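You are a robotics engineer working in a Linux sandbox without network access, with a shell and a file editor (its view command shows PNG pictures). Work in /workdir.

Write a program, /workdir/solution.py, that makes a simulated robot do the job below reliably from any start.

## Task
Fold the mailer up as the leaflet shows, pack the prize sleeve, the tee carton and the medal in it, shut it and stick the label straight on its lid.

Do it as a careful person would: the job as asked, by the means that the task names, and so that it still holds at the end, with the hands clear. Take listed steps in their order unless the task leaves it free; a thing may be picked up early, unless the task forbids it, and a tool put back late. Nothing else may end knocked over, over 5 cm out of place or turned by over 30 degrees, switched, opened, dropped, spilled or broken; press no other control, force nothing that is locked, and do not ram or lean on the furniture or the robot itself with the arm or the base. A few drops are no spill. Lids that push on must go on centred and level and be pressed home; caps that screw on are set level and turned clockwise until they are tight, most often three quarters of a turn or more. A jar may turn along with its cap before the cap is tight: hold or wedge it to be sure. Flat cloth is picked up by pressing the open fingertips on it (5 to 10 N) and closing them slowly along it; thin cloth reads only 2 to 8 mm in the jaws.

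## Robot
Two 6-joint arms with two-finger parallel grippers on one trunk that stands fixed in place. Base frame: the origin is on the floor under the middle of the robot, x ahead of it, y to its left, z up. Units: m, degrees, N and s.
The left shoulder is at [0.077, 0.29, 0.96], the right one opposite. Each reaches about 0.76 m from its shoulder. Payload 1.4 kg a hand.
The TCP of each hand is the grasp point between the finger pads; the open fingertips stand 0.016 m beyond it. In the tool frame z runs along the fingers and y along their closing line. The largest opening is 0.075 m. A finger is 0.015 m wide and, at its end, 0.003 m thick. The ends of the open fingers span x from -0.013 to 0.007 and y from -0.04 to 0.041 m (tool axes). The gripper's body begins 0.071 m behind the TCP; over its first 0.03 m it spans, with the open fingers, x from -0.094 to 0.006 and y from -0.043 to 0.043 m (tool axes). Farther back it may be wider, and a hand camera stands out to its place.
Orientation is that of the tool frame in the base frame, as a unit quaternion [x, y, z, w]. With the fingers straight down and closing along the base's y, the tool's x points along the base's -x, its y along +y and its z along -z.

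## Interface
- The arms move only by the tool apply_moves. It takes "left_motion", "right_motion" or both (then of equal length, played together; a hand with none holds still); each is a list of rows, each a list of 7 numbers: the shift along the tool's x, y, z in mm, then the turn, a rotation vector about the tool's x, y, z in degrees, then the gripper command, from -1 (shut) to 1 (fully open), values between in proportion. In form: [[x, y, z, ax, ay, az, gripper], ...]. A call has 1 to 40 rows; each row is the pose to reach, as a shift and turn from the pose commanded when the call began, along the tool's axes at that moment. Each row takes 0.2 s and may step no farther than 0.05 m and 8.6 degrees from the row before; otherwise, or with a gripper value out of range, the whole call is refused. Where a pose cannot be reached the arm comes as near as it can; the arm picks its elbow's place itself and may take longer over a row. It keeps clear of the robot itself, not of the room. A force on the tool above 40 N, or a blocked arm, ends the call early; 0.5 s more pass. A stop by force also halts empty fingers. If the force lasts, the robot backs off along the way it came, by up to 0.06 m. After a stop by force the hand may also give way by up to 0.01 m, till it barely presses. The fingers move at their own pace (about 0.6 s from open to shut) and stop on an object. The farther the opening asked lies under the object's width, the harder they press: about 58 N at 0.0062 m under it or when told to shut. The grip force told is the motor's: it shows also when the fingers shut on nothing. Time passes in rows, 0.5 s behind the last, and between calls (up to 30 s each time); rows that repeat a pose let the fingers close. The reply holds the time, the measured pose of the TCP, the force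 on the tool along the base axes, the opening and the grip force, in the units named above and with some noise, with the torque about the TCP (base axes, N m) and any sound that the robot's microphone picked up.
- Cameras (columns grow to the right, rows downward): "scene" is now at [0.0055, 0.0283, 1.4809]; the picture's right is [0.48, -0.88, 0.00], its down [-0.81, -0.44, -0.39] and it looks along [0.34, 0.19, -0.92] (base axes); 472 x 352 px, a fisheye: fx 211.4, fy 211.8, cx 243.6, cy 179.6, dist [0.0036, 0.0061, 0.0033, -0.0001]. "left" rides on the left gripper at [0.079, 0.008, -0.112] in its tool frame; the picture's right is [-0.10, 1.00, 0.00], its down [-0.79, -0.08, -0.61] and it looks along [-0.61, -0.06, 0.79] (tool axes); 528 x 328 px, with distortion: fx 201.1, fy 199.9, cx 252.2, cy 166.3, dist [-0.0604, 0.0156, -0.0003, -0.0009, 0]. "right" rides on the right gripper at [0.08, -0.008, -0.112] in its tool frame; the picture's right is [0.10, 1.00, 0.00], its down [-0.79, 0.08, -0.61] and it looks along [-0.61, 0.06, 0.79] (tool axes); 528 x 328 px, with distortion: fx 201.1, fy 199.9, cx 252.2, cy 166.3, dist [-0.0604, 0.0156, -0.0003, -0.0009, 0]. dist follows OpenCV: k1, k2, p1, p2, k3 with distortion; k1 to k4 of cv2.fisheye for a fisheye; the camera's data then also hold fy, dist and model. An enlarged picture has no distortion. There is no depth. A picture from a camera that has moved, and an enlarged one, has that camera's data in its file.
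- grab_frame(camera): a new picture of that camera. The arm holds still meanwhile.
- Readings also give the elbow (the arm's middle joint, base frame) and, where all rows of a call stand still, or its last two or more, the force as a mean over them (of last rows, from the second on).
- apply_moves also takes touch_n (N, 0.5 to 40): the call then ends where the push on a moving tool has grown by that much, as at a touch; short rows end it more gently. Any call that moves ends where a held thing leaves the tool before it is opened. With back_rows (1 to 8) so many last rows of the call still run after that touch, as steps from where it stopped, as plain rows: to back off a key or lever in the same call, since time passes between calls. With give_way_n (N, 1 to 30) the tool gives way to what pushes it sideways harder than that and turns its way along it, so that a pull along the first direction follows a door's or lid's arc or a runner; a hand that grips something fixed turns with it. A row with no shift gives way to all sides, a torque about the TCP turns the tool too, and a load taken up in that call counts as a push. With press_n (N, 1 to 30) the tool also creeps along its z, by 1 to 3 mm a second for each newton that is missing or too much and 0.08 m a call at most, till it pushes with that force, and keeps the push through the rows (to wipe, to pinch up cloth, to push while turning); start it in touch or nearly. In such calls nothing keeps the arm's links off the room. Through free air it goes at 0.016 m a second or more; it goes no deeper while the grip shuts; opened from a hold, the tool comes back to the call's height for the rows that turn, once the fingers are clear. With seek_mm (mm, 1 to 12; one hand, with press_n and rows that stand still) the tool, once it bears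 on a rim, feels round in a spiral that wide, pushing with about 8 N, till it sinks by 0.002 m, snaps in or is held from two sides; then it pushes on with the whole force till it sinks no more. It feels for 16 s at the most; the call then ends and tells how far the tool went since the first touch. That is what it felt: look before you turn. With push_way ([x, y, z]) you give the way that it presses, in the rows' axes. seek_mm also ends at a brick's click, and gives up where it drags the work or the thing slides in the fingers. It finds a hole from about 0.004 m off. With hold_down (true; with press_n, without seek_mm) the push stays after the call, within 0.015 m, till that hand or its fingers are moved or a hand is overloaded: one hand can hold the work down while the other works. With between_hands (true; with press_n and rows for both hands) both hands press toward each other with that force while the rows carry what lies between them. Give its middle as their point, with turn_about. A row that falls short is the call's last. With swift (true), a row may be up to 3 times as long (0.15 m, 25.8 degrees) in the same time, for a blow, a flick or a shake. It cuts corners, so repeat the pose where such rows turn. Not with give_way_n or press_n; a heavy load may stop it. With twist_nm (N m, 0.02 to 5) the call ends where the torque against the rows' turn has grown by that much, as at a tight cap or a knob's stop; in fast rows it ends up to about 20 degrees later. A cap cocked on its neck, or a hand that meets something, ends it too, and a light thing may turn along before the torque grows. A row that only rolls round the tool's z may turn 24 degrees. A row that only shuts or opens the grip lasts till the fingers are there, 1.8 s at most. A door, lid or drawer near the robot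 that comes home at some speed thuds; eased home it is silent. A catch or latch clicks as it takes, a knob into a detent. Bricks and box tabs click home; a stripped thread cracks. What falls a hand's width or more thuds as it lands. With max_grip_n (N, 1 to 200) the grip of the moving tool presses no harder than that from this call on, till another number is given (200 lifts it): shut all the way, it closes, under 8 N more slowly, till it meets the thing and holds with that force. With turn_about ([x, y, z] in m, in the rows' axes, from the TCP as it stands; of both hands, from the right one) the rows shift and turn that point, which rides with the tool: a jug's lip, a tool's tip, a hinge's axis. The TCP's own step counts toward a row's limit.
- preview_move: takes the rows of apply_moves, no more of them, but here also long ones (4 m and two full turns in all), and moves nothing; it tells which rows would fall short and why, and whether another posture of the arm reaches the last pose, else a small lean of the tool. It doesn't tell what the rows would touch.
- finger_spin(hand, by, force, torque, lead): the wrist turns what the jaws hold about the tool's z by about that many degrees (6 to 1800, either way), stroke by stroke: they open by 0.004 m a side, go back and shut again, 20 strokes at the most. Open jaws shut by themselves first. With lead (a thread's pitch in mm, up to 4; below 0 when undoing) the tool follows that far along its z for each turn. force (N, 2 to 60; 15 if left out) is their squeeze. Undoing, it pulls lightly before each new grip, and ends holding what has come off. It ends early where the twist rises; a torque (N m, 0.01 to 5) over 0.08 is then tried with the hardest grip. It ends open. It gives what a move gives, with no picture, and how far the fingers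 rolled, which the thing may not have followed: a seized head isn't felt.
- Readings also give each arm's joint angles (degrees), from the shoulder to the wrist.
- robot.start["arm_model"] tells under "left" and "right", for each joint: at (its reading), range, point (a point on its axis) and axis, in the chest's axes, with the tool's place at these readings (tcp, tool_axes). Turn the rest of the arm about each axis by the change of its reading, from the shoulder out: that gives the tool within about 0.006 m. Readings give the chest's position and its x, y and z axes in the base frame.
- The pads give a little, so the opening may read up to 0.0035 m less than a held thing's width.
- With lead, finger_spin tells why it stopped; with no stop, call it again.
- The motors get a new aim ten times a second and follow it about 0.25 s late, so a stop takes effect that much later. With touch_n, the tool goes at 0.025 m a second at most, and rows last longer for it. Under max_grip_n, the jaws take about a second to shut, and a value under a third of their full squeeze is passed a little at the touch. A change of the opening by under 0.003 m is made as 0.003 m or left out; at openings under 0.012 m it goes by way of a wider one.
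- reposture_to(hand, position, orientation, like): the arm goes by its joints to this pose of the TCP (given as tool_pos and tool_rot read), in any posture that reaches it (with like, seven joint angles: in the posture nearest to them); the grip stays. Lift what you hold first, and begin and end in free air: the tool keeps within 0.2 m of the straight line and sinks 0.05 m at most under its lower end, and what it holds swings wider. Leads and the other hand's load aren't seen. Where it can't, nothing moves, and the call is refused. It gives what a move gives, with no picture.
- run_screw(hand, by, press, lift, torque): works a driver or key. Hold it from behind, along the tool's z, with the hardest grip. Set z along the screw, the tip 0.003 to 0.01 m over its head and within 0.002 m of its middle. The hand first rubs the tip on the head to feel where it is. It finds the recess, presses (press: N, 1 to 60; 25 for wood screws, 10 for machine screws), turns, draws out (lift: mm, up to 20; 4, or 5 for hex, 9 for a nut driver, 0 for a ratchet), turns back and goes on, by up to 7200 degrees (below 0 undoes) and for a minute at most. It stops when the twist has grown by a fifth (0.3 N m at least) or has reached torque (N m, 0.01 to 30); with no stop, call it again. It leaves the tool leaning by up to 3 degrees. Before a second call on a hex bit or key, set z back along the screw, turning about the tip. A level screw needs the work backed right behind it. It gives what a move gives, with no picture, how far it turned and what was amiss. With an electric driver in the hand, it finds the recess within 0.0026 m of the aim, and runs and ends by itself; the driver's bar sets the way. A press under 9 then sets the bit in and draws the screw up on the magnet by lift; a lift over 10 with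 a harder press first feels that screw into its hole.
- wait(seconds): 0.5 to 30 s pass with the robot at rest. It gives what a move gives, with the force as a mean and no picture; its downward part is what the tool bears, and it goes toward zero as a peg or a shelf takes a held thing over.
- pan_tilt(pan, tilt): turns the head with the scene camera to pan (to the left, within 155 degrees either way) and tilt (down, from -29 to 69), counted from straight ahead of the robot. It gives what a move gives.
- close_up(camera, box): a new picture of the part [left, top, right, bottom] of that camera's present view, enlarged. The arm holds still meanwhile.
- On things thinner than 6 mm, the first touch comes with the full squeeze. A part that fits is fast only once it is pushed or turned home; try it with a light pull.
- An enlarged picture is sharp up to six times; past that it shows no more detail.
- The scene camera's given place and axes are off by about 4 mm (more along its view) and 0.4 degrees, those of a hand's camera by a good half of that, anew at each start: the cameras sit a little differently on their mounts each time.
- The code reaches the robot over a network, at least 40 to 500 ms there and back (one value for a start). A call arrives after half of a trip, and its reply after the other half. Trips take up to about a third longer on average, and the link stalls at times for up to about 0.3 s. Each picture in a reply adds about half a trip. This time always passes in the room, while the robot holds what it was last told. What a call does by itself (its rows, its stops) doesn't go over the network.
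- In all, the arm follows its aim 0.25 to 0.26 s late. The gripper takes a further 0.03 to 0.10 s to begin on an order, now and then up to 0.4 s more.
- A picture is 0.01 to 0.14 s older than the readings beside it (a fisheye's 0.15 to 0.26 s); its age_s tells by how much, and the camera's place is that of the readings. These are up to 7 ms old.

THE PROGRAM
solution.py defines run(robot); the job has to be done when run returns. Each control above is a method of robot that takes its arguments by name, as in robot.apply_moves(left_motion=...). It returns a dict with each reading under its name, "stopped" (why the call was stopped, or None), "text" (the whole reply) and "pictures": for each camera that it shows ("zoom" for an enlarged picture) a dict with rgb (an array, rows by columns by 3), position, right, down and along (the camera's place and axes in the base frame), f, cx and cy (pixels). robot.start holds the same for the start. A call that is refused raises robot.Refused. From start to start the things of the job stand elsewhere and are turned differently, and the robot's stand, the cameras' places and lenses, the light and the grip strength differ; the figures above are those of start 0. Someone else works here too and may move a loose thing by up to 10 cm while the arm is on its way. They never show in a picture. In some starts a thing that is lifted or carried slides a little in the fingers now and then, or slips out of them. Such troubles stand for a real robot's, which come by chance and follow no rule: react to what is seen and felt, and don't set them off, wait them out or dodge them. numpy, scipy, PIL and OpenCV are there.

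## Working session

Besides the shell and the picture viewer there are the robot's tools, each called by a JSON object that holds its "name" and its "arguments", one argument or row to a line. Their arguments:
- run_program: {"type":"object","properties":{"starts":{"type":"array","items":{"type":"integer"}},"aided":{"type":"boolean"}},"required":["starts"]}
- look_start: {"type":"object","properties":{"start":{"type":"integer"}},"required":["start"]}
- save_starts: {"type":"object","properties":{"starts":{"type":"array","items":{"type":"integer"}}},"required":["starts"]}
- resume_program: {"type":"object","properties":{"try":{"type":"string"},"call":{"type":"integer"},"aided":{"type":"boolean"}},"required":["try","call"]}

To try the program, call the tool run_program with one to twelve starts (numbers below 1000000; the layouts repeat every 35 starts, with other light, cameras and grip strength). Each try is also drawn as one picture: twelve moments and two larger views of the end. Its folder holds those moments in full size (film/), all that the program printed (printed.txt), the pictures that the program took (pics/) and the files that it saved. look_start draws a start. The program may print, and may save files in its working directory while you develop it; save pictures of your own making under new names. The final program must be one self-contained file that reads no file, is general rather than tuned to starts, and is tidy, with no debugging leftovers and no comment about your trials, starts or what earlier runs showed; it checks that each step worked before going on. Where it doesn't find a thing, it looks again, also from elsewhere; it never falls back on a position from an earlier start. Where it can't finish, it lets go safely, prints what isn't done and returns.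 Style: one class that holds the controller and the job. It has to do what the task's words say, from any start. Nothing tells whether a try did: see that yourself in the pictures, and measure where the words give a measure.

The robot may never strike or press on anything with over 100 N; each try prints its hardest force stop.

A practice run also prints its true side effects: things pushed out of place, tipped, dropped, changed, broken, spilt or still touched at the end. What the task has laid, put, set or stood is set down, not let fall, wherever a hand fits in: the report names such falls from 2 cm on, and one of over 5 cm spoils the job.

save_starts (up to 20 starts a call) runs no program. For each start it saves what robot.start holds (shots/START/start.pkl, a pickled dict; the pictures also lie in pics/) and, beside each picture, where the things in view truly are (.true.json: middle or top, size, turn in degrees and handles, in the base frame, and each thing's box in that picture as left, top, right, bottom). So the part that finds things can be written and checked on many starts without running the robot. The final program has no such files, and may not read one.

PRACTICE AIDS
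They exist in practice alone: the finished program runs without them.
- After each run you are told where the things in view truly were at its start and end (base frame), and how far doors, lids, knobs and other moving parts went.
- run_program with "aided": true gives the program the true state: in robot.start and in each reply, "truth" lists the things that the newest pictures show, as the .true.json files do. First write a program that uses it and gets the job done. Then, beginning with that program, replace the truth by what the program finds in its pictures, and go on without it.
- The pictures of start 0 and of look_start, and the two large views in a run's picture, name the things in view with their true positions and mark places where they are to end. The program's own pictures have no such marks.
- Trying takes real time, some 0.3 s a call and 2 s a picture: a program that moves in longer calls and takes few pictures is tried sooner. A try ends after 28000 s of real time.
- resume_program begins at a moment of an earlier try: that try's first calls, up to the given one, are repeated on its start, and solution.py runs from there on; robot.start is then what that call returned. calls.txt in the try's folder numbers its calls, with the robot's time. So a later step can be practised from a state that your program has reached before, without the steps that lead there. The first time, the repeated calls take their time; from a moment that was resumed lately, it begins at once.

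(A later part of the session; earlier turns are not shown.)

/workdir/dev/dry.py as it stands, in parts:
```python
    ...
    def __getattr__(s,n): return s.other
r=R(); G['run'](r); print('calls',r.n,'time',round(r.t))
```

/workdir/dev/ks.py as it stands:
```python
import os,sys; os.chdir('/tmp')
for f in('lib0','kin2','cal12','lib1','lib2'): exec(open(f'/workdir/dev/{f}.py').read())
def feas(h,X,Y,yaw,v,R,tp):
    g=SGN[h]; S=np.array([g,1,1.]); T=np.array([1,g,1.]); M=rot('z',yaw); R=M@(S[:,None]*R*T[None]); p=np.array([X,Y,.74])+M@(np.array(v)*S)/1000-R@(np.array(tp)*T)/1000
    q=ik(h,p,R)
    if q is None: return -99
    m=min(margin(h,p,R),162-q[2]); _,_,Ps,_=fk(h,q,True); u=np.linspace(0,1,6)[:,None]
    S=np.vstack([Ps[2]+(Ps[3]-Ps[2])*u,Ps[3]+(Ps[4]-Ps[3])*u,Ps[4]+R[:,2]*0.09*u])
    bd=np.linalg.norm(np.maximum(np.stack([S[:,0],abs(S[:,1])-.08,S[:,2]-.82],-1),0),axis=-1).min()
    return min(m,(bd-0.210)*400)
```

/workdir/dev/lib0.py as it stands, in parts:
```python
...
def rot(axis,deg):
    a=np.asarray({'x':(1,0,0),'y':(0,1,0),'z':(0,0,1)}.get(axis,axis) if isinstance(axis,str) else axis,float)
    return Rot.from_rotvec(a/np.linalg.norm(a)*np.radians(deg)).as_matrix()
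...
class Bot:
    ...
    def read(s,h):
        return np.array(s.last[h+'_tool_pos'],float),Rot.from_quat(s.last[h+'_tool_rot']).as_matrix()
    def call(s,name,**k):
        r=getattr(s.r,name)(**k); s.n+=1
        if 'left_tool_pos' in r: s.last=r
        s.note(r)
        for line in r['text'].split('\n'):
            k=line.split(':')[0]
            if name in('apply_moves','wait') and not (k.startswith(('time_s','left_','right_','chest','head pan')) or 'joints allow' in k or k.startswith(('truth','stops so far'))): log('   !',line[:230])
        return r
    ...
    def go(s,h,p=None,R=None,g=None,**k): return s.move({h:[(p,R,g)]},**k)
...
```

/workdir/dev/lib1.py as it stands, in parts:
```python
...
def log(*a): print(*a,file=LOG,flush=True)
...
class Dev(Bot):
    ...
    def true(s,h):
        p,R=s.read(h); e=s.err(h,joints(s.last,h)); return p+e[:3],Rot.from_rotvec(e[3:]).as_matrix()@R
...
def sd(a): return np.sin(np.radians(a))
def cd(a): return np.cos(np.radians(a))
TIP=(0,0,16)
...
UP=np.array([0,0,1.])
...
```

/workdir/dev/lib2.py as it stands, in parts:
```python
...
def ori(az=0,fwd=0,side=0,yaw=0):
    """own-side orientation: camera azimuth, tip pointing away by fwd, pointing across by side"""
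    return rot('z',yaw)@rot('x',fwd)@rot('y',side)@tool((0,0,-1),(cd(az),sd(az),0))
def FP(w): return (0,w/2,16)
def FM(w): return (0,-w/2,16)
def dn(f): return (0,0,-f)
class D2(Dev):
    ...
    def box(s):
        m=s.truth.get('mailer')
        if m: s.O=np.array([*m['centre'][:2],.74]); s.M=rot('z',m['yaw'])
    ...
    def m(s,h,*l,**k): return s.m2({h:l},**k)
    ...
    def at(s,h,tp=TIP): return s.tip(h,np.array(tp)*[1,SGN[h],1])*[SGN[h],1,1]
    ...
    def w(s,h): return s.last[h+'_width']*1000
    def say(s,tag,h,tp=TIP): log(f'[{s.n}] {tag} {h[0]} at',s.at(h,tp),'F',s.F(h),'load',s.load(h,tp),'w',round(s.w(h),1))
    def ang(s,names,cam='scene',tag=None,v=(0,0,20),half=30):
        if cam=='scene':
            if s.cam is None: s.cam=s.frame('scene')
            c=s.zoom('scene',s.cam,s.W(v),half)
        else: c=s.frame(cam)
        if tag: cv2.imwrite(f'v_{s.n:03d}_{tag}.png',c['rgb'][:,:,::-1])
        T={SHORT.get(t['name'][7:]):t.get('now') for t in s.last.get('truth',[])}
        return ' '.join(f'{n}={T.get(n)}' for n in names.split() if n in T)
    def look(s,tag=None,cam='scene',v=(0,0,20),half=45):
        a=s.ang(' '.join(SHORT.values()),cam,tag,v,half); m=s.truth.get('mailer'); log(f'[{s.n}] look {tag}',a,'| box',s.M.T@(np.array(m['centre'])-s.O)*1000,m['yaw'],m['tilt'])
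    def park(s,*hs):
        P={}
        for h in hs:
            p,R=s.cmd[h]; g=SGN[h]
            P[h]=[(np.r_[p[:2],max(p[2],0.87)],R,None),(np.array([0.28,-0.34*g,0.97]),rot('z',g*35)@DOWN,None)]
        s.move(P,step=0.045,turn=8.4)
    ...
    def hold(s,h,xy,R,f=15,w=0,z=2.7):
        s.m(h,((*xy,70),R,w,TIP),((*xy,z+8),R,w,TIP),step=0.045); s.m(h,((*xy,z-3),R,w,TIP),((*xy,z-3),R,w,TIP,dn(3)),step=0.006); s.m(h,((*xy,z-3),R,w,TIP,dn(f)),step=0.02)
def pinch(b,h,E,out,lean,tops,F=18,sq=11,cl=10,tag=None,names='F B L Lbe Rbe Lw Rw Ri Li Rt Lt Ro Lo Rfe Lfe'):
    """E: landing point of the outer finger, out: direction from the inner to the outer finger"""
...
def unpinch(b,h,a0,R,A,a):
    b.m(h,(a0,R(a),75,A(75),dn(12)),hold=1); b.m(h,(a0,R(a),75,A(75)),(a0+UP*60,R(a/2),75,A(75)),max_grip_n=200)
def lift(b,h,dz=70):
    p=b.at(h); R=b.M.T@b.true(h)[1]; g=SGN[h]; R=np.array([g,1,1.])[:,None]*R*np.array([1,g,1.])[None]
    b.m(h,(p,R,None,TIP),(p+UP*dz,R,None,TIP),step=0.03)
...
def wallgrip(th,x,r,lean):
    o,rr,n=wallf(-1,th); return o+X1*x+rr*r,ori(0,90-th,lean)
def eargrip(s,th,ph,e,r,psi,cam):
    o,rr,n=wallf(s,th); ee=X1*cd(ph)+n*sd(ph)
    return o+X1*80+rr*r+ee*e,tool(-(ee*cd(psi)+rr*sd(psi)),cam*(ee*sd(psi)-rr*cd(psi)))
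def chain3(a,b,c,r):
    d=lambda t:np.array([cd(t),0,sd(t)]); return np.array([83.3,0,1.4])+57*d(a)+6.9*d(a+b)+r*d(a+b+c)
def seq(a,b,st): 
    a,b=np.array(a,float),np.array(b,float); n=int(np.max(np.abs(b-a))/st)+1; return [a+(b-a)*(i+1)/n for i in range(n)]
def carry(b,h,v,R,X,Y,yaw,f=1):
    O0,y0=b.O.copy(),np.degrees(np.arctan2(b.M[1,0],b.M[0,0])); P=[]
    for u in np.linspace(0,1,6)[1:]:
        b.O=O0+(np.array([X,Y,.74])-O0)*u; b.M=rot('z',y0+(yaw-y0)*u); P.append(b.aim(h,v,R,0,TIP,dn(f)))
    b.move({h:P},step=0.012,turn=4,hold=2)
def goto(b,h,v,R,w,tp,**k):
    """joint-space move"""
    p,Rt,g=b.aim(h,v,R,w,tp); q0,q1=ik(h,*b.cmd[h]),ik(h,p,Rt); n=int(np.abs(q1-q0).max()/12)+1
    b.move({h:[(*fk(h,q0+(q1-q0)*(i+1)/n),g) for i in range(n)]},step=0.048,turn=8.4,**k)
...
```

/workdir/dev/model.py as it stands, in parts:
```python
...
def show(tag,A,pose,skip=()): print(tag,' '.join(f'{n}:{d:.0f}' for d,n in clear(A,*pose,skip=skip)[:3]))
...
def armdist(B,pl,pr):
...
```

```bash
cd /workdir; cat > dev/e33.py <<'E'
def run(robot):
    b=D2(robot); h,o='left','right'; b.dz={'left':0,'right':-3}; b.look(); b.box()
    G=lambda th:wallgrip(th,-32,32,22)
    b.m(h,(G(76)[0]+UP*50,G(76)[1],36,TIP),(*G(76),36,TIP),(*G(76),36,TIP),(*G(76),0,TIP),hold=2,max_grip_n=200)
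    b.m(h,*[(*G(a),0,TIP,dn(6)) for a in seq(76,150,7)],hold=2); log(b.ang('F',h)); b.call('wait',seconds=20); log(b.ang('F',h))
    b.m(h,*[(*G(a),0,TIP,dn(2)) for a in seq(150,85,7)],(*G(85),30,TIP),(*G(85),30,TIP),(G(85)[0]+UP*70,G(85)[1],30,TIP)); b.look('rest',h); b.box()
    goto(b,h,(95,72,110),ori(-90,10,0),75,TIP)
    for tops in((3,10,20,30),(4,14,26,36)):
        a0,Rp,A=pinch(b,h,(129,72),(1,0),10,tops,F=15,sq=9,cl=8,tag='p',names='Lbe B')
        unpinch(b,h,a0,Rp,A,tops[-1]); b.look(None,h); b.box()
    E=lambda th,ph,psi,e=27,r=27:eargrip(1,th,ph,e,r,psi,1); R=E(0,40,8)[1]; B=FM(36)
    b.m(h,((140,74,60),R,36,B),((134,74,12),R,36,B)); b.m(h,((130,74,4),R,36,B),((108,74,4),R,36,B),step=0.007,hold=1); b.say('under',h,B); b.look('under',h)
    b.m(h,(*E(0,40,8,24,25),0,TIP),step=0.008,hold=2); b.say('grip',h); b.look('grip',h)
    if not 0.1<b.w(h)<5: return
    b.m(h,*[(*E(0,a,8,24,25),0,TIP,dn(3)) for a in seq(40,110,7)],hold=2); b.say('ear',h); b.look('ear',h); b.call('wait',seconds=8)
    b.m(h,*[(*E(0,a,8,24,25),0,TIP,dn(1)) for a in seq(110,65,7)],(*E(0,65,8,24,25),16,TIP),hold=1); b.look('rest',h); b.box()
    E2=lambda th,ph:E(th,ph,38,30,29)
    b.m(h,(*E2(0,65),16,TIP),(*E2(0,65),16,TIP),(*E2(0,65),0,TIP),hold=2); b.say('grip',h); b.look('grip2',h)
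    if not 0.1<b.w(h)<5: return
    b.m(h,*[(*E2(a,65),0,TIP,dn(4)) for a in seq(0,60,7)],hold=2); b.say('wall',h); b.look('w60',h)
    b.m(h,*[(*E2(a,65),0,TIP,dn(1)) for a in seq(60,35,7)]); carry(b,h,*E2(35,65),.42,.06,-70,0); b.look('c1',h)
    b.m(h,*[(*E2(a,65),0,TIP,dn(3)) for a in seq(35,50,7)]); carry(b,h,*E2(50,65),.41,.05,-100,1); b.look('c2',h)
    for k0,k1 in(((50,65),(85,25)),((85,25),(105,0)),((105,0),(146,0))):
        b.m(h,*[(*E2(*k),0,TIP,dn(6)) for k in seq(k0,k1,6)],hold=2); b.say('wall',h); b.look(f'w{k1[0]}',h)
    b.look('sc'); b.call('wait',seconds=20)
    b.m(h,*[(*E2(a,0),0,TIP,dn(2)) for a in seq(146,83,7)]); carry(b,h,*E2(83,0),.41,.05,-90,0); b.look('c3',h); b.look('sc')
E
dev/mk e33;  python3 dev/dry.py 12 .428 .06 -38; grep -E 'NO IK|LIMIT' /tmp/log.txt | head -5
```

```text
calls 74 time 96
```

{"name": "resume_program", "arguments": {
  "try": "046_start12",
  "call": 97,
  "aided": true
}}

```text
start 12: the program ran to its end; ended at 311 s after 70 calls; force stops 0; side effects: pz box left back ear is still touched; pz box left dust is still touched; picture: runs/047_start12/film.png
truly, at the start (base frame, m): mailer middle [0.384, 0.056, 0.741], turned -91.0 degrees; prize sleeve middle [0.609, 0.286, 0.761], turned -170.0 degrees; mailer inside top [0.388, 0.056, 0.743], turned -91.0 degrees; tee carton middle [0.455, 0.383, 0.749], turned 111.0 degrees; medal middle [0.355, -0.209, 0.749], turned -172.0 degrees; label middle [0.602, -0.17, 0.804], turned -97.0 degrees; mailer right front ear middle [0.307, -0.044, 0.741], turned to -0.0 degrees (shut 90.0, open 0.0); mailer right outer wall middle [0.383, -0.056, 0.741], turned to -0.0 degrees (shut 90.0, open 0.0); mailer right wall top middle [0.383,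 -0.088, 0.741], turned to -0.0 degrees (shut 90.0, open 0.0); mailer front wall middle [0.307, 0.057, 0.741], turned to 0.0 degrees (shut 90.0, open 0.0); mailer right inner wall middle [0.382, -0.119, 0.741], turned to -0.0 degrees (shut 90.0, open 0.0); mailer right back ear middle [0.459, -0.046, 0.741], turned to 0.0 degrees (shut 90.0, open 0.0); mailer left front ear middle [0.309, 0.158, 0.741], turned to -0.0 degrees (shut 90.0, open 0.0); mailer back wall middle [0.462, 0.055, 0.741], turned to -0.0 degrees (shut 90.0, open 0.0); mailer left outer wall middle [0.385, 0.168, 0.741], turned to -0.0 degrees (shut 90.0, open 0.0); mailer right lid wing middle [0.537, -0.038, 0.741], turned to 0.0 degrees (shut 90.0, open 0.0)
truly, at the end (base frame, m): mailer middle [0.408, 0.051, 0.743], turned -98.0 degrees; prize sleeve middle [0.525, 0.44, 0.761], turned -160.0 degrees; mailer inside top [0.412, 0.051, 0.745], turned -98.0 degrees; tee carton middle [0.443, 0.406, 0.749], turned 116.0 degrees; medal middle [0.355, -0.209, 0.749], turned -172.0 degrees; label middle [0.602, -0.17, 0.804], turned -97.0 degrees; mailer left back ear middle [0.469, 0.144, 0.772], turned to 8.5 degrees (shut 90.0, open 0.0); mailer left outer wall middle [0.423, 0.162, 0.746], turned to 0.2 degrees (shut 90.0, open 0.0); mailer left wall top middle [0.427, 0.194, 0.746], turned to 0.7 degrees (shut 90.0, open 0.0); mailer left lid wing middle [0.484, 0.131, 0.848], turned to -16.3 degrees (shut 90.0, open 0.0); mailer left inner wall middle [0.431, 0.224, 0.748], turned to 0.5 degrees (shut 90.0, open 0.0); mailer left front ear middle [0.368, 0.158, 0.772], turned to -10.3 degrees (shut 90.0, open 0.0); mailer back wall middle [0.459, 0.044, 0.772], turned to 85.2 degrees (shut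 90.0, open 0.0); mailer lid middle [0.467, 0.041, 0.847], turned to -1.7 degrees (shut 90.0, open 0.0); mailer front wall middle [0.358, 0.057, 0.771], turned to 86.6 degrees (shut 90.0, open 0.0); mailer tuck flap middle [0.474, 0.039, 0.919], turned to 0.0 degrees (shut 90.0, open 0.0)
truly, parts that move: mailer right front ear turns from 90 (shut) to 0 (open) degrees: -0 at the start, -23 to -0 on the way, -10.4 at the end; mailer right outer wall turns from 90 (shut) to 0 (open) degrees: -0 at the start, -0 to 0.8 on the way, 0.5 at the end; mailer right wall top turns from 90 (shut) to 0 (open) degrees: -0 at the start, -0 to -0 on the way, 0 at the end; mailer front wall turns from 90 (shut) to 0 (open) degrees: 0 at the start, 0 to 146.4 on the way, 86.6 at the end; mailer right inner wall turns from 90 (shut) to 0 (open) degrees: -0 at the start, -0 to -0 on the way, -0 at the end; mailer right back ear turns from 90 (shut) to 0 (open) degrees: 0 at the start, -9.5 to 0.8 on the way, -1.2 at the end; mailer left front ear turns from 90 (shut) to 0 (open) degrees: -0 at the start, -23 to -0 on the way, -10.3 at the end; mailer back wall turns from 90 (shut) to 0 (open) degrees: -0 at the start, -0.3 to 139.1 on the way, 85.2 at the end
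```

```bash
cd /workdir; dev/lg 4 390 'v_*[rp0-9c].png' | cut -c1-160
```

```text
[2] look None F=75.2 | box [0. 0. 2.] -38.0 0
F=142.5
F=146.4
[9] look rest F=87.5 Lfe=-10.4 Rfe=-10.4 | box [ 1.2 -8.   2. ] -38.0 0
[16]  a 3 Lbe=3.4 w 64.6 [63.6 66.4 -2. ] [128.2  66.4  -1.3]
[18]  a 10 w 41.7 [70.6 67.6 -1.2] [112.   67.2   3.9]
slipped
[22] look None F=87.3 Lfe=-10.4 | box [-2.8  0.3  2. ] -38.0 0
[28]  a 4 Lbe=5.1 w 64.0 [63.2 66.3 -1.9] [127.1  66.1   0.2]
[30]  a 14 Lbe=19.1 w 60.7 [63.4 66.7 -1.3] [122.9  66.4  10.8]
[32]  a 26 Lbe=10.4 w 50.1 [65.9 66.8 -0.9] [111.8  66.4  19.2]
LIMIT left [ 24.1  71.3  48.3  92.8 106.7  77.5]
[34]  a 36 Lbe=10.4 w 25.5 [68.7 67.4 -0.8] [90.1 67.2 13. ]
slipped
LIMIT left [ 23.8  67.2  55.   90.1 106.8  77.3]
LIMIT left [ 23.8  67.2  55.   90.1 106.8  77.3]
   ! left hand out of reach, approached as far as the arm can: row 2 (row 2: joint 4 at its end (1 is at the shoulder); short by 0.01 m and 1.0 degrees)
[38] look None F=87.3 Lfe=-10.4 Lbe=10.4 | box [-0.6  0.8  2. ] -38.0 0
[40] under l at [96.4 74.1 -0.8] F [2.6 0.2 2.2] load [15.7  0.9  3.5] w 35.7
[41] look under F=87.2 Lfe=-10.4 Lbe=11.7 | box [15.4 -1.9  2. ] -39.0 0
[42] grip l at [81.6 74.9 17.8] F [-0.  -0.9  2.1] load [16.9  1.1  1. ] w 1.9
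[43] look grip F=87.1 Lfe=-10.3 Lbe=34.2 | box [24.2 -0.1  2. ] -38.0 0
[44] ear l at [41.3 76.2 31.6] F [-0.6 -0.8  7.6] load [ 4.6 -0.6 -5.3] w 1.9
[45] look ear F=87.1 Lfe=-10.3 Lbe=101.4 | box [36.1  4.1  3. ] -36.0 1
[48] look rest F=87.1 Lfe=-10.3 Lbe=47.7 | box [33.   1.7  2. ] -37.0 0
[49] grip l at [82.2 77.3 22.5] F [ 0.9 -1.9  0.5] load [8.1 1.  3.4] w 2.1
[50] look grip2 F=87.0 Lfe=-10.3 Lbe=62.1 | box [10.  5.  4.] -36.0 1
[51] wall l at [83.9 40.6 30.4] F [0.1 1.9 1.6] load [ 7.2 -1.9  8.5] w 2.1
[52] look w60 F=86.8 B=57.2 Lfe=-10.3 Lbe=62.6 | box [9.4 5.8 2. ] -34.0 0
[55] look c1 F=86.8 B=31.1 Lfe=-10.3 Lbe=63.3 | box [10.3  7.9  4. ] -68.0 3
[58] look c2 F=86.8 B=45.3 Lfe=-10.3 Lbe=64.7 | box [2.6 8.6 5. ] -98.0 4
[59] wall l at [101.5  42.1  22.3] F [-0.2  1.5  3.5] load [ 3.9 -5.2 -2.7] w 2.1
[60] look w85 F=86.7 B=83.3 Lfe=-10.3 Lbe=26.6 Lw=-4.7 | box [3.6 2.7 2. ] -99.0 0
[61] wall l at [102.2  41.   20.4] F [-1.4  0.2  4.1] load [ 4.  -4.7 -3.1] w 2.1
[62] look w105 F=86.7 B=104.5 Lfe=-10.3 Lw=-28.9 | box [ 5.1 -0.1  2. ] -98.0 1
[63] wall l at [98.9 29.1 20.3] F [ 2.2 -3.4 15.2] load [ 5.2 -6.  -7.9] w 3.4
[64] look w146 F=86.7 B=136.9 L=3.3 Lfe=-10.3 Lw=-25.6 | box [ 8.4 -1.6  6. ] -98.0 4
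[65] look sc F=86.7 B=136.9 L=3.3 Lfe=-10.3 Lw=-25.6 | box [ 8.4 -1.6  6. ] -98.0 4
[69] look c3 F=86.6 B=85.2 Lfe=-10.3 Lbe=8.5 Lw=-16.3 | box [-1. -2.  3.] -98.0 1
[70] look sc F=86.6 B=85.2 Lfe=-10.3 Lbe=8.5 Lw=-16.3 | box [-1. -2.  3.] -98.0 1
```

View /workdir/t.png

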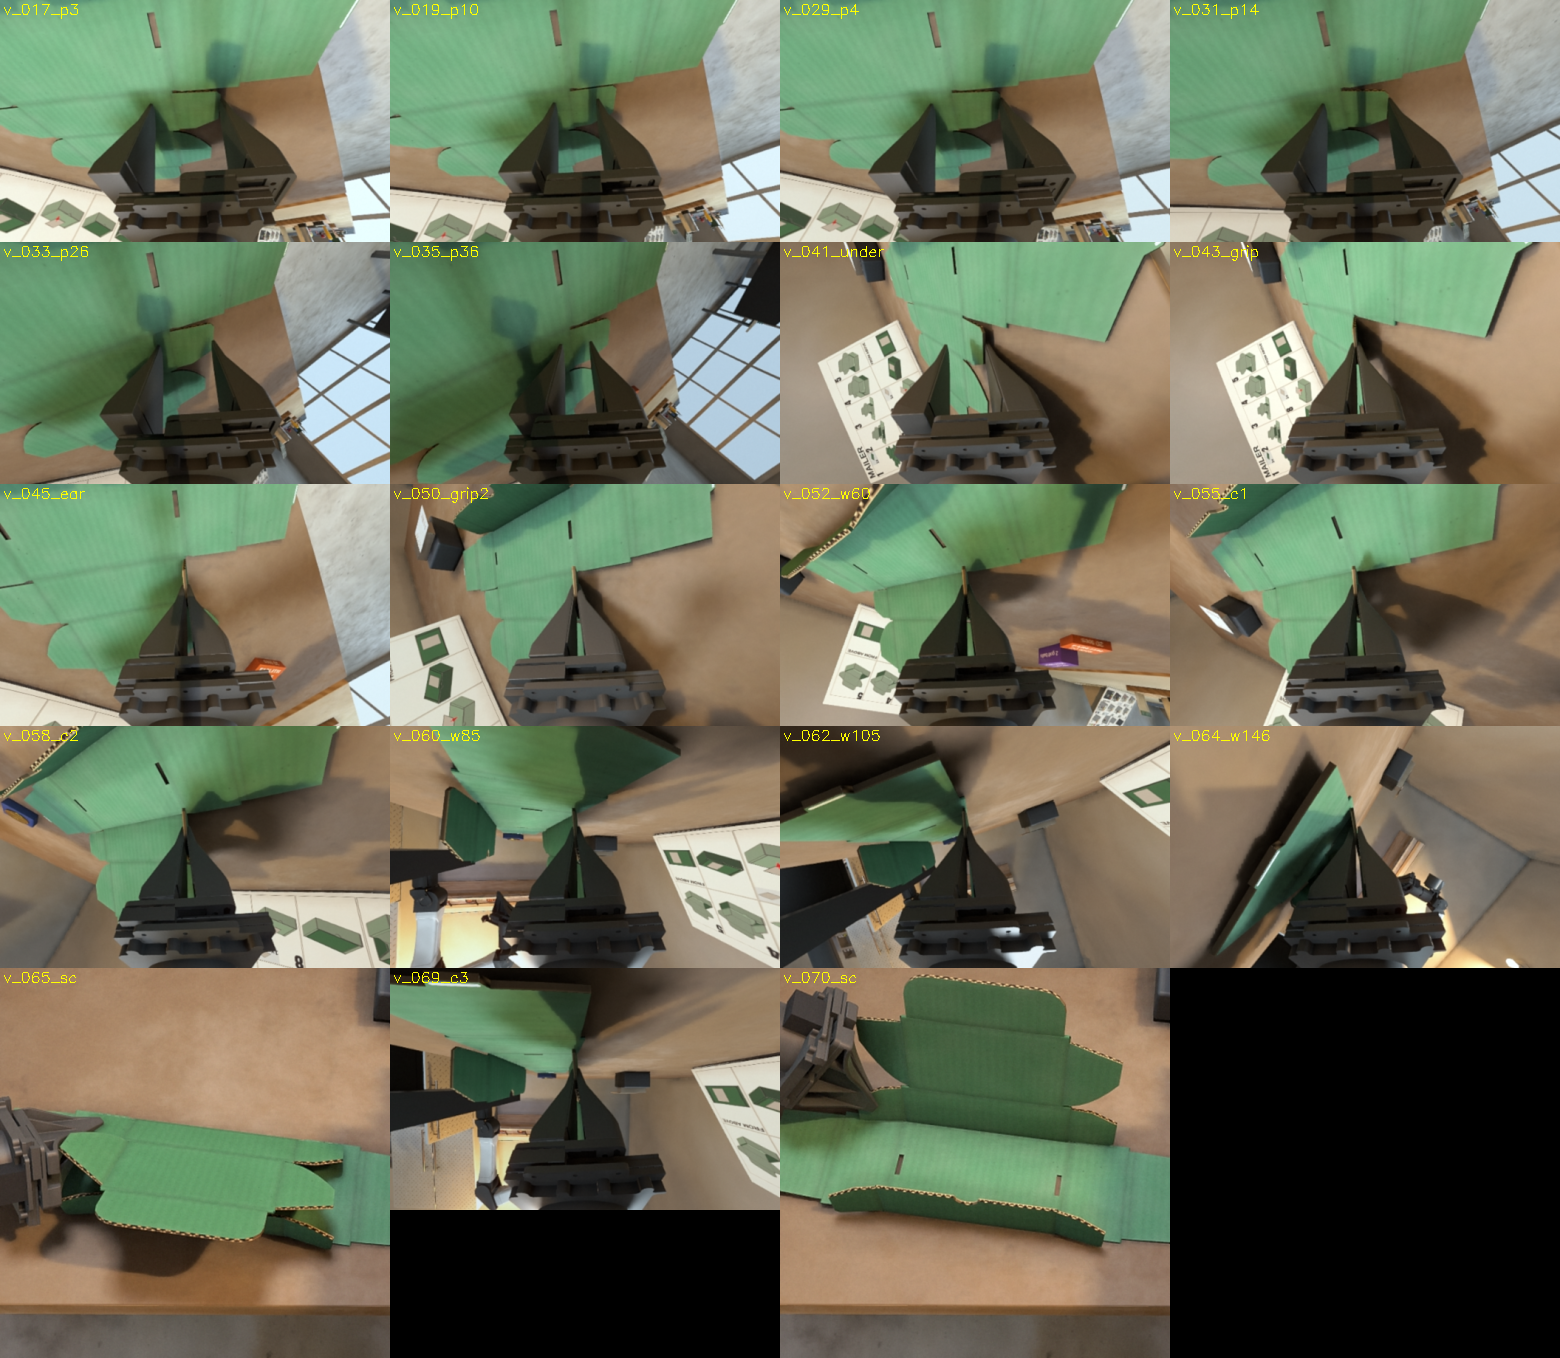

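```bash
cd /workdir; cat >> dev/lib2.py <<'E'
def resync(b,h): b.call('wait',seconds=0.5); b.cmd[h]=b.read(h)
def two(xi,zi,xo,zo,f=(0,0),fwd=28,y=-4):
    w=np.hypot(xo-xi,zo-zi); return (xi,y,zi),rot('y',np.degrees(np.arctan2(zi-zo,xo-xi)))@ori(-90,fwd,0),w,FP(w),(f[0],0,f[1])
def behind(a,t,c,ln,w,f,fwd=28,y=-4):
    T=a+t+c; n=np.array([-sd(T),0,cd(T)]); off=np.interp(T,[120,200],[5,1.5])
    return chain3(a,t,c,33)-n*off+Y1*y,rot('y',ln)@ori(-90,fwd,0),w,FP(w),n*f
K1=[(20,1,17,45,52,0),(35,1,17,45,52,0),(60,5,20,35,52,1.3),(88,10,25,28,52,1.8),(90,30,35,28,50,2.8)]
K2=[(45,66,85.5,44,-1,-3.2),(47,49,85,33,-2.5,-3.2),(51,39,85,28,-3.5,-2.6),(63,23,85,18,-4,-2),(70,15,85,13,-4,-2)]
E
cat > /tmp/a.py <<'E'
exec(open('/workdir/dev/model.py').read())
A=dict(F=86,B=84,Rfe=87,Lfe=87,Rbe=87,Lbe=87); H=(*wallgrip(88,46,36,30),2,TIP)
show('holder',{**A,'Ro':90,'Rt':85,'Ri':95},H,('F',))
Rs=lambda t:rot('y',90-t)@ori(-90,np.clip((t-35)*.5,0,28)*0+15,0)
P=[(dict(Ro=a,Rt=t,Ri=c),(chain3(a,t,c,33)-Y1*15,Rs(a+t+c),2,TIP)) for a,t,c in((0,8,27),(30,15,30),(60,15,25),(80,12,20))]
P+=[(dict(Ro=0),((208,-15,3),Rs(35),40,FM(40)))]
P+=[(dict(Ro=k[0],Rt=k[1],Ri=k[2]),behind(*k)[:4]) for k in K1[1:]]
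P+=[(dict(Ro=90,Rt=t,Ri=c),two(*k[:4])[:4]) for k,(t,c) in zip(K2,((45,45),(58,58),(70,70),(70,90),(60,110)))]
P+=[(dict(Ro=90,Rt=85,Ri=95),((85,-4-45*sd(28),58),rot('y',-28)@ori(-90,28,0),32,(0,-16,-29)))]
for a,p in P:
    show(' '.join(f'{feas("right",*B,p[0],p[1],p[3]):.0f}/{armdist(B,H,p):.0f}' for B in((.41,.03,-90),(.41,.12,-90),(.41,.05,-80),(.41,-.05,-100))),{**A,**a},p,('Ri','Ro','Rt'))
print([round(feas('left',*B,*H[:2],TIP)) for B in((.41,.03,-90),(.41,.12,-90),(.41,.05,-80),(.41,-.05,-100))])
E
python3 /tmp/a.py
```

```text
holder f-Ri:7 f-Rt:7 f-Rfe:12
34/191 33/191 33/191 23/191 table:17 body-Ri:60 f-Rfe:86
47/129 59/129 59/129 33/129 f-Rw:51 body-Rw:54 f-Rfe:57
38/59 24/59 38/59 44/59 body-T:14 f-T:29 body-L:37
19/14 -99/-99 22/14 27/14 body-T:13 f-T:27 body-L:28
34/202 33/202 33/202 26/202 table:-0 body-Ri:88 f-Rfe:97
22/162 25/162 38/162 10/162 table:20 body-Ri:53 f-Rfe:72
26/127 34/127 39/127 14/127 f-Rfe:52 f-Rw:54 table:55
34/80 47/80 44/80 21/80 f-Rfe:38 f-Rbe:44 f-Rw:49
36/65 50/65 45/65 22/65 f-Rfe:14 f-Rbe:22 f-F:41
36/65 50/65 44/65 22/65 f-Rfe:0 f-Rbe:7 f-F:32
39/64 54/64 46/64 25/64 f-Rfe:1 f-Rbe:4 f-O:26
41/64 58/64 48/64 27/64 f-Rfe:1 f-Rbe:3 f-O:21
43/68 61/68 50/68 29/68 f-Rfe:1 f-Rbe:3 f-O:12
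46/62 64/62 52/62 32/62 f-Rfe:1 f-Rbe:2 f-O:7
45/-23 19/-23 50/-23 49/-23 f-O:1 f-F:2 body-F:2
[41, 34, 34, 57]
```

```bash
cd /workdir; cat >> dev/lib2.py <<'E'
def swing(b,h,G,a0,a1,up,dwell=6,tag=None):
    """G(ph) -> point, R"""
    v,R=G(a0[0]); R=G(a0[1])[1]; goto(b,h,v-R[:,2]*up+UP*50,R,36,TIP); b.m(h,(v-R[:,2]*up,R,36,TIP),(v,R,36,TIP),hold=1); b.m(h,(*G(a0[1]),0,TIP),hold=2,max_grip_n=200); b.say('grip',h)
    b.m(h,*[(*G(a),0,TIP,dn(1)) for a in seq(a0[1],a1,8)],hold=2); b.look(tag,h); b.call('wait',seconds=dwell)
    v,R=G(88); b.m(h,*[(*G(a),0,TIP) for a in seq(a1,88,8)],(v,R,20,TIP),(v,R,20,TIP),(v-R[:,2]*30+UP*25,R,20,TIP),(v-R[:,2]*50+UP*80,R,20,TIP)); b.look(None,h)
def takefront(b,h,th=86):
    v,R=wallgrip(th,44,36,30); goto(b,h,v-R[:,2]*30+UP*50,R,40,TIP); b.m(h,(v-R[:,2]*30,R,40,TIP),(v,R,40,TIP),(v,R,40,TIP),(v,R,0,TIP),hold=2,max_grip_n=200); b.say('front',h); return v,R
def dropfront(b,h,v,R):
    b.m(h,(v,R,0,TIP),(v,R,30,TIP),(v,R,30,TIP),(v-R[:,2]*40+UP*30,R,30,TIP)); b.park(h)
E
cat > dev/e34.py <<'E'
def run(robot):
    b=D2(robot); h,o='left','right'; b.dz={'left':0,'right':-3}; b.look(); b.box()
    p=b.at(h); R=b.true(h)[1]; b.go(h,None,None,-.3,hold=2); b.go(h,b.cmd[h][0]-R[:,2]*.04+UP*.02); b.go(h,b.cmd[h][0]+UP*.05,hold=2); resync(b,h); b.look('free'); b.box()
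    for h,o in(('left','right'),('right','left')):
        if h=='right':
            v,R=takefront(b,o); carry(b,o,v,R,.41,.06,-76,0); dropfront(b,o,v,R); b.look(); b.box()
        goto(b,o,(135,0,110),ori(0,0,30),50,TIP); b.hold(o,(135,0),ori(0,0,30),12,w=50)
        swing(b,h,lambda ph:eargrip(1,np.interp(ph,[0,60],[83,76]),ph,30,30,38,1),(3,5),138,35,8,'be')
        swing(b,h,lambda ph:eargrip(-1,86,ph,29,33,100,-1),(-3,5),145,35,4,'fe')
        b.park(h); lift(b,o); b.park(o); b.look('ears'); b.box()
E
dev/mk e34;  python3 dev/dry.py 12 .408 .05 -98; grep -E 'NO IK|LIMIT' /tmp/log.txt | head -5
```

```text
call 4 left margin -7.1 [-40.3   6.7  77.7  95.1  90.5 -40. ]
call 5 left margin -20.9 [-40.3  12.6  57.9 108.9  90.5 -40. ]
call 12 left margin -18.0 [-37.2  14.3  59.9 106.   87.  -43.2]
call 45 right margin -99 None
call 48 right margin -3.6 [ 48.1  76.9  28.9  91.6 130.9 102.1]
call 50 right margin -19.1 [ 43.5  25.   96.5  63.5 102.1 137.1]
call 51 right margin -19.2 [ 43.6  29.2 102.6  53.3 102.1 137.2]
call 52 right margin -17.8 [ 42.2  32.9 105.7  46.3 102.2 135.8]
call 53 right margin -9.4 [ 41.7  33.6 104.9  45.6 103.1 127.4]
calls 61 time 111
NO IK right [431.9  -2.2 787. ]
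LIMIT right [ 43.5  25.   96.5  63.5 102.1 137.1]
LIMIT right [ 43.6  29.2 102.6  53.3 102.1 137.2]
LIMIT right [ 42.7  32.5 106.5  46.  102.1 136.3]
LIMIT right [ 42.2  32.9 105.7  46.3 102.2 135.8]
```

```bash
cd /workdir; sed -i "s/^r=R(); G\['run'\](r)/_b=G['D2'].box\ndef _box(s):\n    if not hasattr(s,'_1'): _b(s); s._1=1\nG['D2'].box=_box\nr=R(); G['run'](r)/" dev/dry.py; python3 dev/dry.py 12 .408 .05 -98; grep -E 'NO IK|LIMIT' /tmp/log.txt | head -5
```

```text
call 4 left margin -7.1 [-40.3   6.7  77.7  95.1  90.5 -40. ]
call 5 left margin -20.9 [-40.3  12.6  57.9 108.9  90.5 -40. ]
call 12 left margin -18.0 [-37.2  14.3  59.9 106.   87.  -43.2]
calls 61 time 110
```

{"name": "resume_program", "arguments": {
  "try": "047_start12",
  "call": 167,
  "aided": true
}}

```text
start 12: the program ran to its end; ended at 442 s after 61 calls; force stops 0; side effects: none; picture: runs/048_start12/film.png
truly, at the start (base frame, m): mailer middle [0.384, 0.056, 0.741], turned -91.0 degrees; prize sleeve middle [0.609, 0.286, 0.761], turned -170.0 degrees; mailer inside top [0.388, 0.056, 0.743], turned -91.0 degrees; tee carton middle [0.455, 0.383, 0.749], turned 111.0 degrees; medal middle [0.355, -0.209, 0.749], turned -172.0 degrees; label middle [0.602, -0.17, 0.804], turned -97.0 degrees; mailer right front ear middle [0.307, -0.044, 0.741], turned to -0.0 degrees (shut 90.0, open 0.0); mailer right outer wall middle [0.383, -0.056, 0.741], turned to -0.0 degrees (shut 90.0, open 0.0); mailer right wall top middle [0.383, -0.088, 0.741], turned to -0.0 degrees (shut 90.0, open 0.0); mailer front wall middle [0.307, 0.057, 0.741], turned to 0.0 degrees (shut 90.0, open 0.0); mailer right inner wall middle [0.382, -0.119, 0.741], turned to -0.0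 degrees (shut 90.0, open 0.0); mailer right back ear middle [0.459, -0.046, 0.741], turned to 0.0 degrees (shut 90.0, open 0.0); mailer left front ear middle [0.309, 0.158, 0.741], turned to -0.0 degrees (shut 90.0, open 0.0); mailer back wall middle [0.462, 0.055, 0.741], turned to -0.0 degrees (shut 90.0, open 0.0); mailer left outer wall middle [0.385, 0.168, 0.741], turned to -0.0 degrees (shut 90.0, open 0.0); mailer right lid wing middle [0.537, -0.038, 0.741], turned to 0.0 degrees (shut 90.0, open 0.0)
truly, at the end (base frame, m): mailer middle [0.422, 0.061, 0.742], turned -76.0 degrees; prize sleeve middle [0.525, 0.44, 0.761], turned -160.0 degrees; mailer inside top [0.426, 0.062, 0.743], turned -76.0 degrees; tee carton middle [0.443, 0.406, 0.749], turned 116.0 degrees; medal middle [0.355, -0.209, 0.749], turned -172.0 degrees; label middle [0.602, -0.17, 0.804], turned -97.0 degrees; mailer left inner wall middle [0.379, 0.231, 0.742], turned to 0.5 degrees (shut 90.0, open 0.0); mailer left wall top middle [0.387, 0.201, 0.742], turned to 0.4 degrees (shut 90.0, open 0.0); mailer left lid wing middle [0.478, 0.17, 0.841], turned to -14.1 degrees (shut 90.0, open 0.0); mailer left front ear middle [0.373, 0.134, 0.77], turned to 83.1 degrees (shut 90.0, open 0.0); mailer left outer wall middle [0.394, 0.17, 0.742], turned to -0.5 degrees (shut 90.0, open 0.0); mailer left back ear middle [0.436, 0.151, 0.773], turned to 81.6 degrees (shut 90.0, open 0.0); mailer tuck flap middle [0.516, 0.085, 0.912], turned to 0.0 degrees (shut 90.0, open 0.0); mailer lid middle [0.496, 0.08, 0.842], turned to -1.5 degrees (shut 90.0, open 0.0); mailer front wall middle [0.372, 0.049, 0.77], turned to 85.7 degrees (shut 90.0, open 0.0); mailer right inner wall middle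 [0.465, -0.108, 0.742], turned to 0.1 degrees (shut 90.0, open 0.0)
truly, parts that move: mailer right front ear turns from 90 (shut) to 0 (open) degrees: -0 at the start, -23 to 144.5 on the way, 84.1 at the end; mailer right outer wall turns from 90 (shut) to 0 (open) degrees: -0 at the start, -1.4 to 0.8 on the way, 0.6 at the end; mailer right wall top turns from 90 (shut) to 0 (open) degrees: -0 at the start, -0 to 1 on the way, 0.1 at the end; mailer front wall turns from 90 (shut) to 0 (open) degrees: 0 at the start, 0 to 146.4 on the way, 85.7 at the end; mailer right inner wall turns from 90 (shut) to 0 (open) degrees: -0 at the start, -0 to 0.1 on the way, 0.1 at the end; mailer right back ear turns from 90 (shut) to 0 (open) degrees: 0 at the start, -1.2 to 137.3 on the way, 81.2 at the end; mailer left front ear turns from 90 (shut) to 0 (open) degrees: -0 at the start, -23 to 143 on the way, 83.1 at the end; mailer back wall turns from 90 (shut) to 0 (open) degrees: -0 at the start, -0.3 to 139.1 on the way, 75.4 at the end
```

```bash
cd /workdir; dev/lg 3 400 'v_*[es].png' | cut -c1-160
```

```text
[2] look None F=86.6 B=85.2 Lfe=-10.3 Lbe=8.5 Lw=-16.3 | box [0. 0. 3.] -98.0 1
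[7] look free F=86.6 B=81.2 Lfe=-10.3 Lbe=11.0 Lw=-14.1 | box [-0.1  1.   1. ] -98.0 0
[14] grip l at [114.   53.6  36.8] F [1.3 0.  1.6] load [-1.6  0.5 -1.8] w 1.9
[16] look be B=75.9 Lbe=137.9 Lw=-14.1 Rfe=-10.3 | box [-0.1  1.   2. ] -98.0 0
[19] look None Lbe=81.7 Lw=-14.1 Rfe=-10.3 | box [-0.1  1.   2. ] -99.0 0
[22] grip l at [110.3 -46.6  39. ] F [-0.  -0.8 -0.3] load [-0.6  0.3 -2.9] w 1.9
[24] look fe F=86.0 Lfe=142.9 Lbe=81.7 Rfe=-10.3 | box [-0.1  1.   2. ] -98.0 0
[27] look None F=85.6 B=75.9 Lfe=83.2 Lw=-14.1 Rfe=-10.3 | box [-0.1  1.   2. ] -98.0 0
[31] look ears F=85.6 Lfe=83.2 Lbe=81.7 Lw=-14.1 Rfe=-10.3 | box [-0.1  1.   2. ] -98.0 0
[33] front l at [ 44.9 -47.1  42.8] F [ 0.1 -0.1  1.7] load [-1.4  0.7 -3.5] w 2.2
[37] look None F=83.9 Lfe=83.1 Lbe=81.6 Lw=-14.1 Rfe=-10.3 | box [ 2.2 12.9  1. ] -76.0 0
[44] grip r at [112.3  50.6  33.2] F [1.3 0.9 1.9] load [-0.7  0.  -0.6] w 1.9
[46] look be B=75.9 Lfe=83.1 Lbe=81.6 Rbe=137.3 | box [-1.   0.2  2. ] -75.0 0
[49] look None Lfe=83.1 Lbe=81.6 Lw=-14.1 Rbe=81.2 | box [-1.   0.2  2. ] -75.0 0
[52] grip r at [108.5 -50.   36.4] F [ 0.2 -0.5  1.1] load [ 0.1 -0.1 -0.7] w 1.9
[54] look fe F=85.6 Lfe=83.1 Lbe=81.6 Rfe=144.5 Rbe=81.2 | box [-0.2 -1.   2. ] -76.0 0
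[57] look None F=85.7 B=75.4 Lfe=83.1 Lbe=81.6 Lw=-14.1 Rfe=84.1 | box [-0.2 -1.   2. ] -76.0 0
[61] look ears F=85.7 Lfe=83.1 Lbe=81.6 Lw=-14.1 | box [-0.2 -1.   2. ] -76.0 0
```

```bash
cd /workdir; cat >> dev/lib2.py <<'E'
def side(b,h,X,Y,tag=None):
    o=OTHER[h]; v,Rv=takefront(b,o); carry(b,o,v,Rv,X,Y,-90,0); b.m(o,(v,Rv,0,TIP,dn(12)),hold=1); b.look(); b.box()
    goto(b,h,(180,-22,110),ori(-90,20,0),75,TIP)
    for tops in((3,10,20,28),(4,14,24,30)):
        a0,Rp,A=pinch(b,h,(206,-22),(1,0),20,tops,F=18,sq=13,cl=8)
        unpinch(b,h,a0,Rp,A,tops[-1]); b.look(None,h); b.box()
    R=lambda t:rot('y',90-t)@ori(-90,15,0); B=FM(40)
    b.m(h,((225,-15,60),R(45),40,B),((215,-15,12),R(35),40,B)); b.m(h,((208,-15,3),R(35),40,B),((180,-15,3),R(35),40,B),step=0.007,hold=1)
    b.m(h,(chain3(0,8,27,33)-Y1*15,R(35),0,TIP),step=0.008,hold=2); b.say('grip',h)
    if not 0.1<b.w(h)<5: return
    K=[(0,8,27),(30,15,30),(60,15,25),(78,12,18)]
    b.m(h,*[(chain3(*k,33)-Y1*15,R(k.sum()),0,TIP) for k0,k1 in zip(K,K[1:]) for k in seq(k0,k1,6)],hold=2); b.look(None,h)
    k=(38,6,18); b.m(h,*[(chain3(*k,33)-Y1*15,R(k.sum()),0,TIP) for k in seq(K[-1],k,6)])
    b.m(h,(chain3(*k,33)-Y1*15,R(62),40,TIP),(chain3(*k,33)-Y1*15,R(62),40,TIP),(chain3(*k,90)-Y1*15,R(62),40,TIP)); b.look(None,h)
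    v0,R0,w,tp,_=behind(*K1[0]); b.m(h,(v0+[45,0,60],R0,w,tp),(v0+[35,0,10],R0,w,tp),(v0,R0,w,tp),hold=1)
    for k0,k1 in zip(K1,K1[1:]):
        b.m(h,*[behind(*k) for k in seq(k0,k1,8)],hold=1); b.look(tag and f'a{sum(k1[:3])}',h)
    K=[K2[0],*K2]
    for k0,k1 in zip(K,K[1:]):
        b.m(h,*[two(*k[:4],k[4:]) for k in seq(k0,k1,4)],hold=2,step=0.01,turn=3); b.say('roll',h,FP(b.w(h))); b.look(tag and f'b{k1[1]}',h)
    R=lambda ln:rot('y',ln)@ori(-90,28,0)
    b.m(h,((79,-4,14),R(0),0,TIP,dn(4)),hold=5,max_grip_n=22); b.say('shut',h); b.look(tag and 'shut',h)
    dropfront(b,o,v,Rv)
    for be in (7,14,21,28):
        L=50; w=(9+45*sd(be))/cd(be); C=np.array([85,-4-L*sd(28),58.]); 
        b.m(h,(C,R(-be),0,(0,-w/2,16-L),dn(8)),turn=2,hold=3); b.say('lean',h,FP(b.w(h))); b.look(tag and f'l{be}',h)
    b.m(h,(C,R(-be),55,(0,-w/2,16-L)),hold=2); b.m(h,((70,-20,100),R(0),55,TIP),max_grip_n=200); b.look(None,h); b.park(h); b.look('sc'); b.box()
E
cat > dev/e35.py <<'E'
def run(robot):
    b=D2(robot); b.dz={'left':0,'right':-3}; b.look(); b.box()
    side(b,'left',.41,.02,1); side(b,'right',.41,.08)
E
dev/mk e35;  python3 dev/dry.py 12 .422 .06 -76; grep -E 'NO IK|LIMIT' /tmp/log.txt | head -5
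```

```text
calls 150 time 201
```

{"name": "resume_program", "arguments": {
  "try": "048_start12",
  "call": 228,
  "aided": true
}}

```text
start 12: the program crashed; ended at 560 s after 81 calls; force stops 0; side effects: pz box is still touched; pz box back is still touched; pz box right inner is still touched; pz box left side is still touched; pz box left roll is still touched; pz box left inner is still touched; picture: runs/049_start12/film.png
truly, at the start (base frame, m): mailer middle [0.384, 0.056, 0.741], turned -91.0 degrees; prize sleeve middle [0.609, 0.286, 0.761], turned -170.0 degrees; mailer inside top [0.388, 0.056, 0.743], turned -91.0 degrees; tee carton middle [0.455, 0.383, 0.749], turned 111.0 degrees; medal middle [0.355, -0.209, 0.749], turned -172.0 degrees; label middle [0.602, -0.17, 0.804], turned -97.0 degrees; mailer right front ear middle [0.307, -0.044, 0.741], turned to -0.0 degrees (shut 90.0, open 0.0); mailer right outer wall middle [0.383, -0.056, 0.741], turned to -0.0 degrees (shut 90.0, open 0.0); mailer right wall top middle [0.383, -0.088, 0.741], turned to -0.0 degrees (shut 90.0, open 0.0); mailer front wall middle [0.307, 0.057, 0.741], turned to 0.0 degrees (shut 90.0, open 0.0); mailer right inner wall middle [0.382, -0.119, 0.741], turned to -0.0 degrees (shut 90.0, open 0.0); mailer right back ear middle [0.459, -0.046, 0.741], turned to 0.0 degrees (shut 90.0, open 0.0); mailer left front ear middle [0.309, 0.158, 0.741], turned to -0.0 degrees (shut 90.0, open 0.0); mailer back wall middle [0.462, 0.055, 0.741], turned to -0.0 degrees (shut 90.0, open 0.0); mailer left outer wall middle [0.385, 0.168, 0.741], turned to -0.0 degrees (shut 90.0, open 0.0); mailer right lid wing middle [0.537, -0.038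, 0.741], turned to 0.0 degrees (shut 90.0, open 0.0)
truly, at the end (base frame, m): mailer middle [0.198, 0.184, 0.807], turned 168.0 degrees; prize sleeve middle [0.525, 0.44, 0.761], turned -160.0 degrees; mailer inside top [0.199, 0.181, 0.809], turned 168.0 degrees; tee carton middle [0.443, 0.406, 0.749], turned 116.0 degrees; medal middle [0.355, -0.209, 0.749], turned -172.0 degrees; label middle [0.602, -0.17, 0.804], turned -97.0 degrees; mailer left inner wall middle [0.271, 0.174, 0.768], turned to 122.5 degrees (shut 90.0, open 0.0); mailer left front ear middle [0.275, 0.208, 0.761], turned to 90.0 degrees (shut 90.0, open 0.0); mailer left outer wall middle [0.272, 0.173, 0.761], turned to 90.5 degrees (shut 90.0, open 0.0); mailer left wall top middle [0.293, 0.173, 0.782], turned to 56.9 degrees (shut 90.0, open 0.0); mailer front wall middle [0.224, 0.239, 0.819], turned to 76.7 degrees (shut 90.0, open 0.0); mailer back wall middle [0.215, 0.13, 0.83], turned to 78.3 degrees (shut 90.0, open 0.0); mailer left lid wing middle [0.324, 0.09, 0.806], turned to -14.0 degrees (shut 90.0, open 0.0); mailer lid middle [0.269, 0.107, 0.878], turned to -8.9 degrees (shut 90.0, open 0.0); mailer right front ear middle [0.175, 0.23, 0.887], turned to 83.8 degrees (shut 90.0, open 0.0); mailer right back ear middle [0.168, 0.162, 0.895], turned to 81.0 degrees (shut 90.0, open 0.0)
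truly, parts that move: mailer right front ear turns from 90 (shut) to 0 (open) degrees: -0 at the start, -10.3 to 144.5 on the way, 83.8 at the end; mailer right outer wall turns from 90 (shut) to 0 (open) degrees: -0 at the start, -1.4 to 0.8 on the way, 0.7 at the end; mailer right wall top turns from 90 (shut) to 0 (open) degrees: -0 at the start, -0 to 1 on the way, 0.1 at the end; mailer front wall turns from 90 (shut) to 0 (open) degrees: 0 at the start, 0 to 86.6 on the way, 76.7 at the end; mailer right inner wall turns from 90 (shut) to 0 (open) degrees: -0 at the start, -0 to 0.1 on the way, 0.1 at the end; mailer right back ear turns from 90 (shut) to 0 (open) degrees: 0 at the start, -1.2 to 137.3 on the way, 81 at the end; mailer left front ear turns from 90 (shut) to 0 (open) degrees: -0 at the start, -10.3 to 143 on the way, 90 at the end; mailer back wall turns from 90 (shut) to 0 (open) degrees: -0 at the start, -0 to 85.2 on the way, 78.3 at the end
Traceback (most recent call last):
  File "solution.py", line 401, in run
    side(b,'left',.41,.02,1); side(b,'right',.41,.08)
                              ~~~~^^^^^^^^^^^^^^^^^^^
  File "solution.py", line 374, in side
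    goto(b,h,(180,-22,110),ori(-90,20,0),75,TIP)
    ~~~~^^^^^^^^^^^^^^^^^^^^^^^^^^^^^^^^^^^^^^^^
  File "solution.py", line 330, in goto
    p,Rt,g=b.aim(h,v,R,w,tp); q0,q1=ik(h,*b.cmd[h]),ik(h,p,Rt); n=int(np.abs(q1-q0).max()/12)+1
                                                                             ~~^~~
TypeError: unsupported operand type(s) for -: 'NoneType' and 'float'
```

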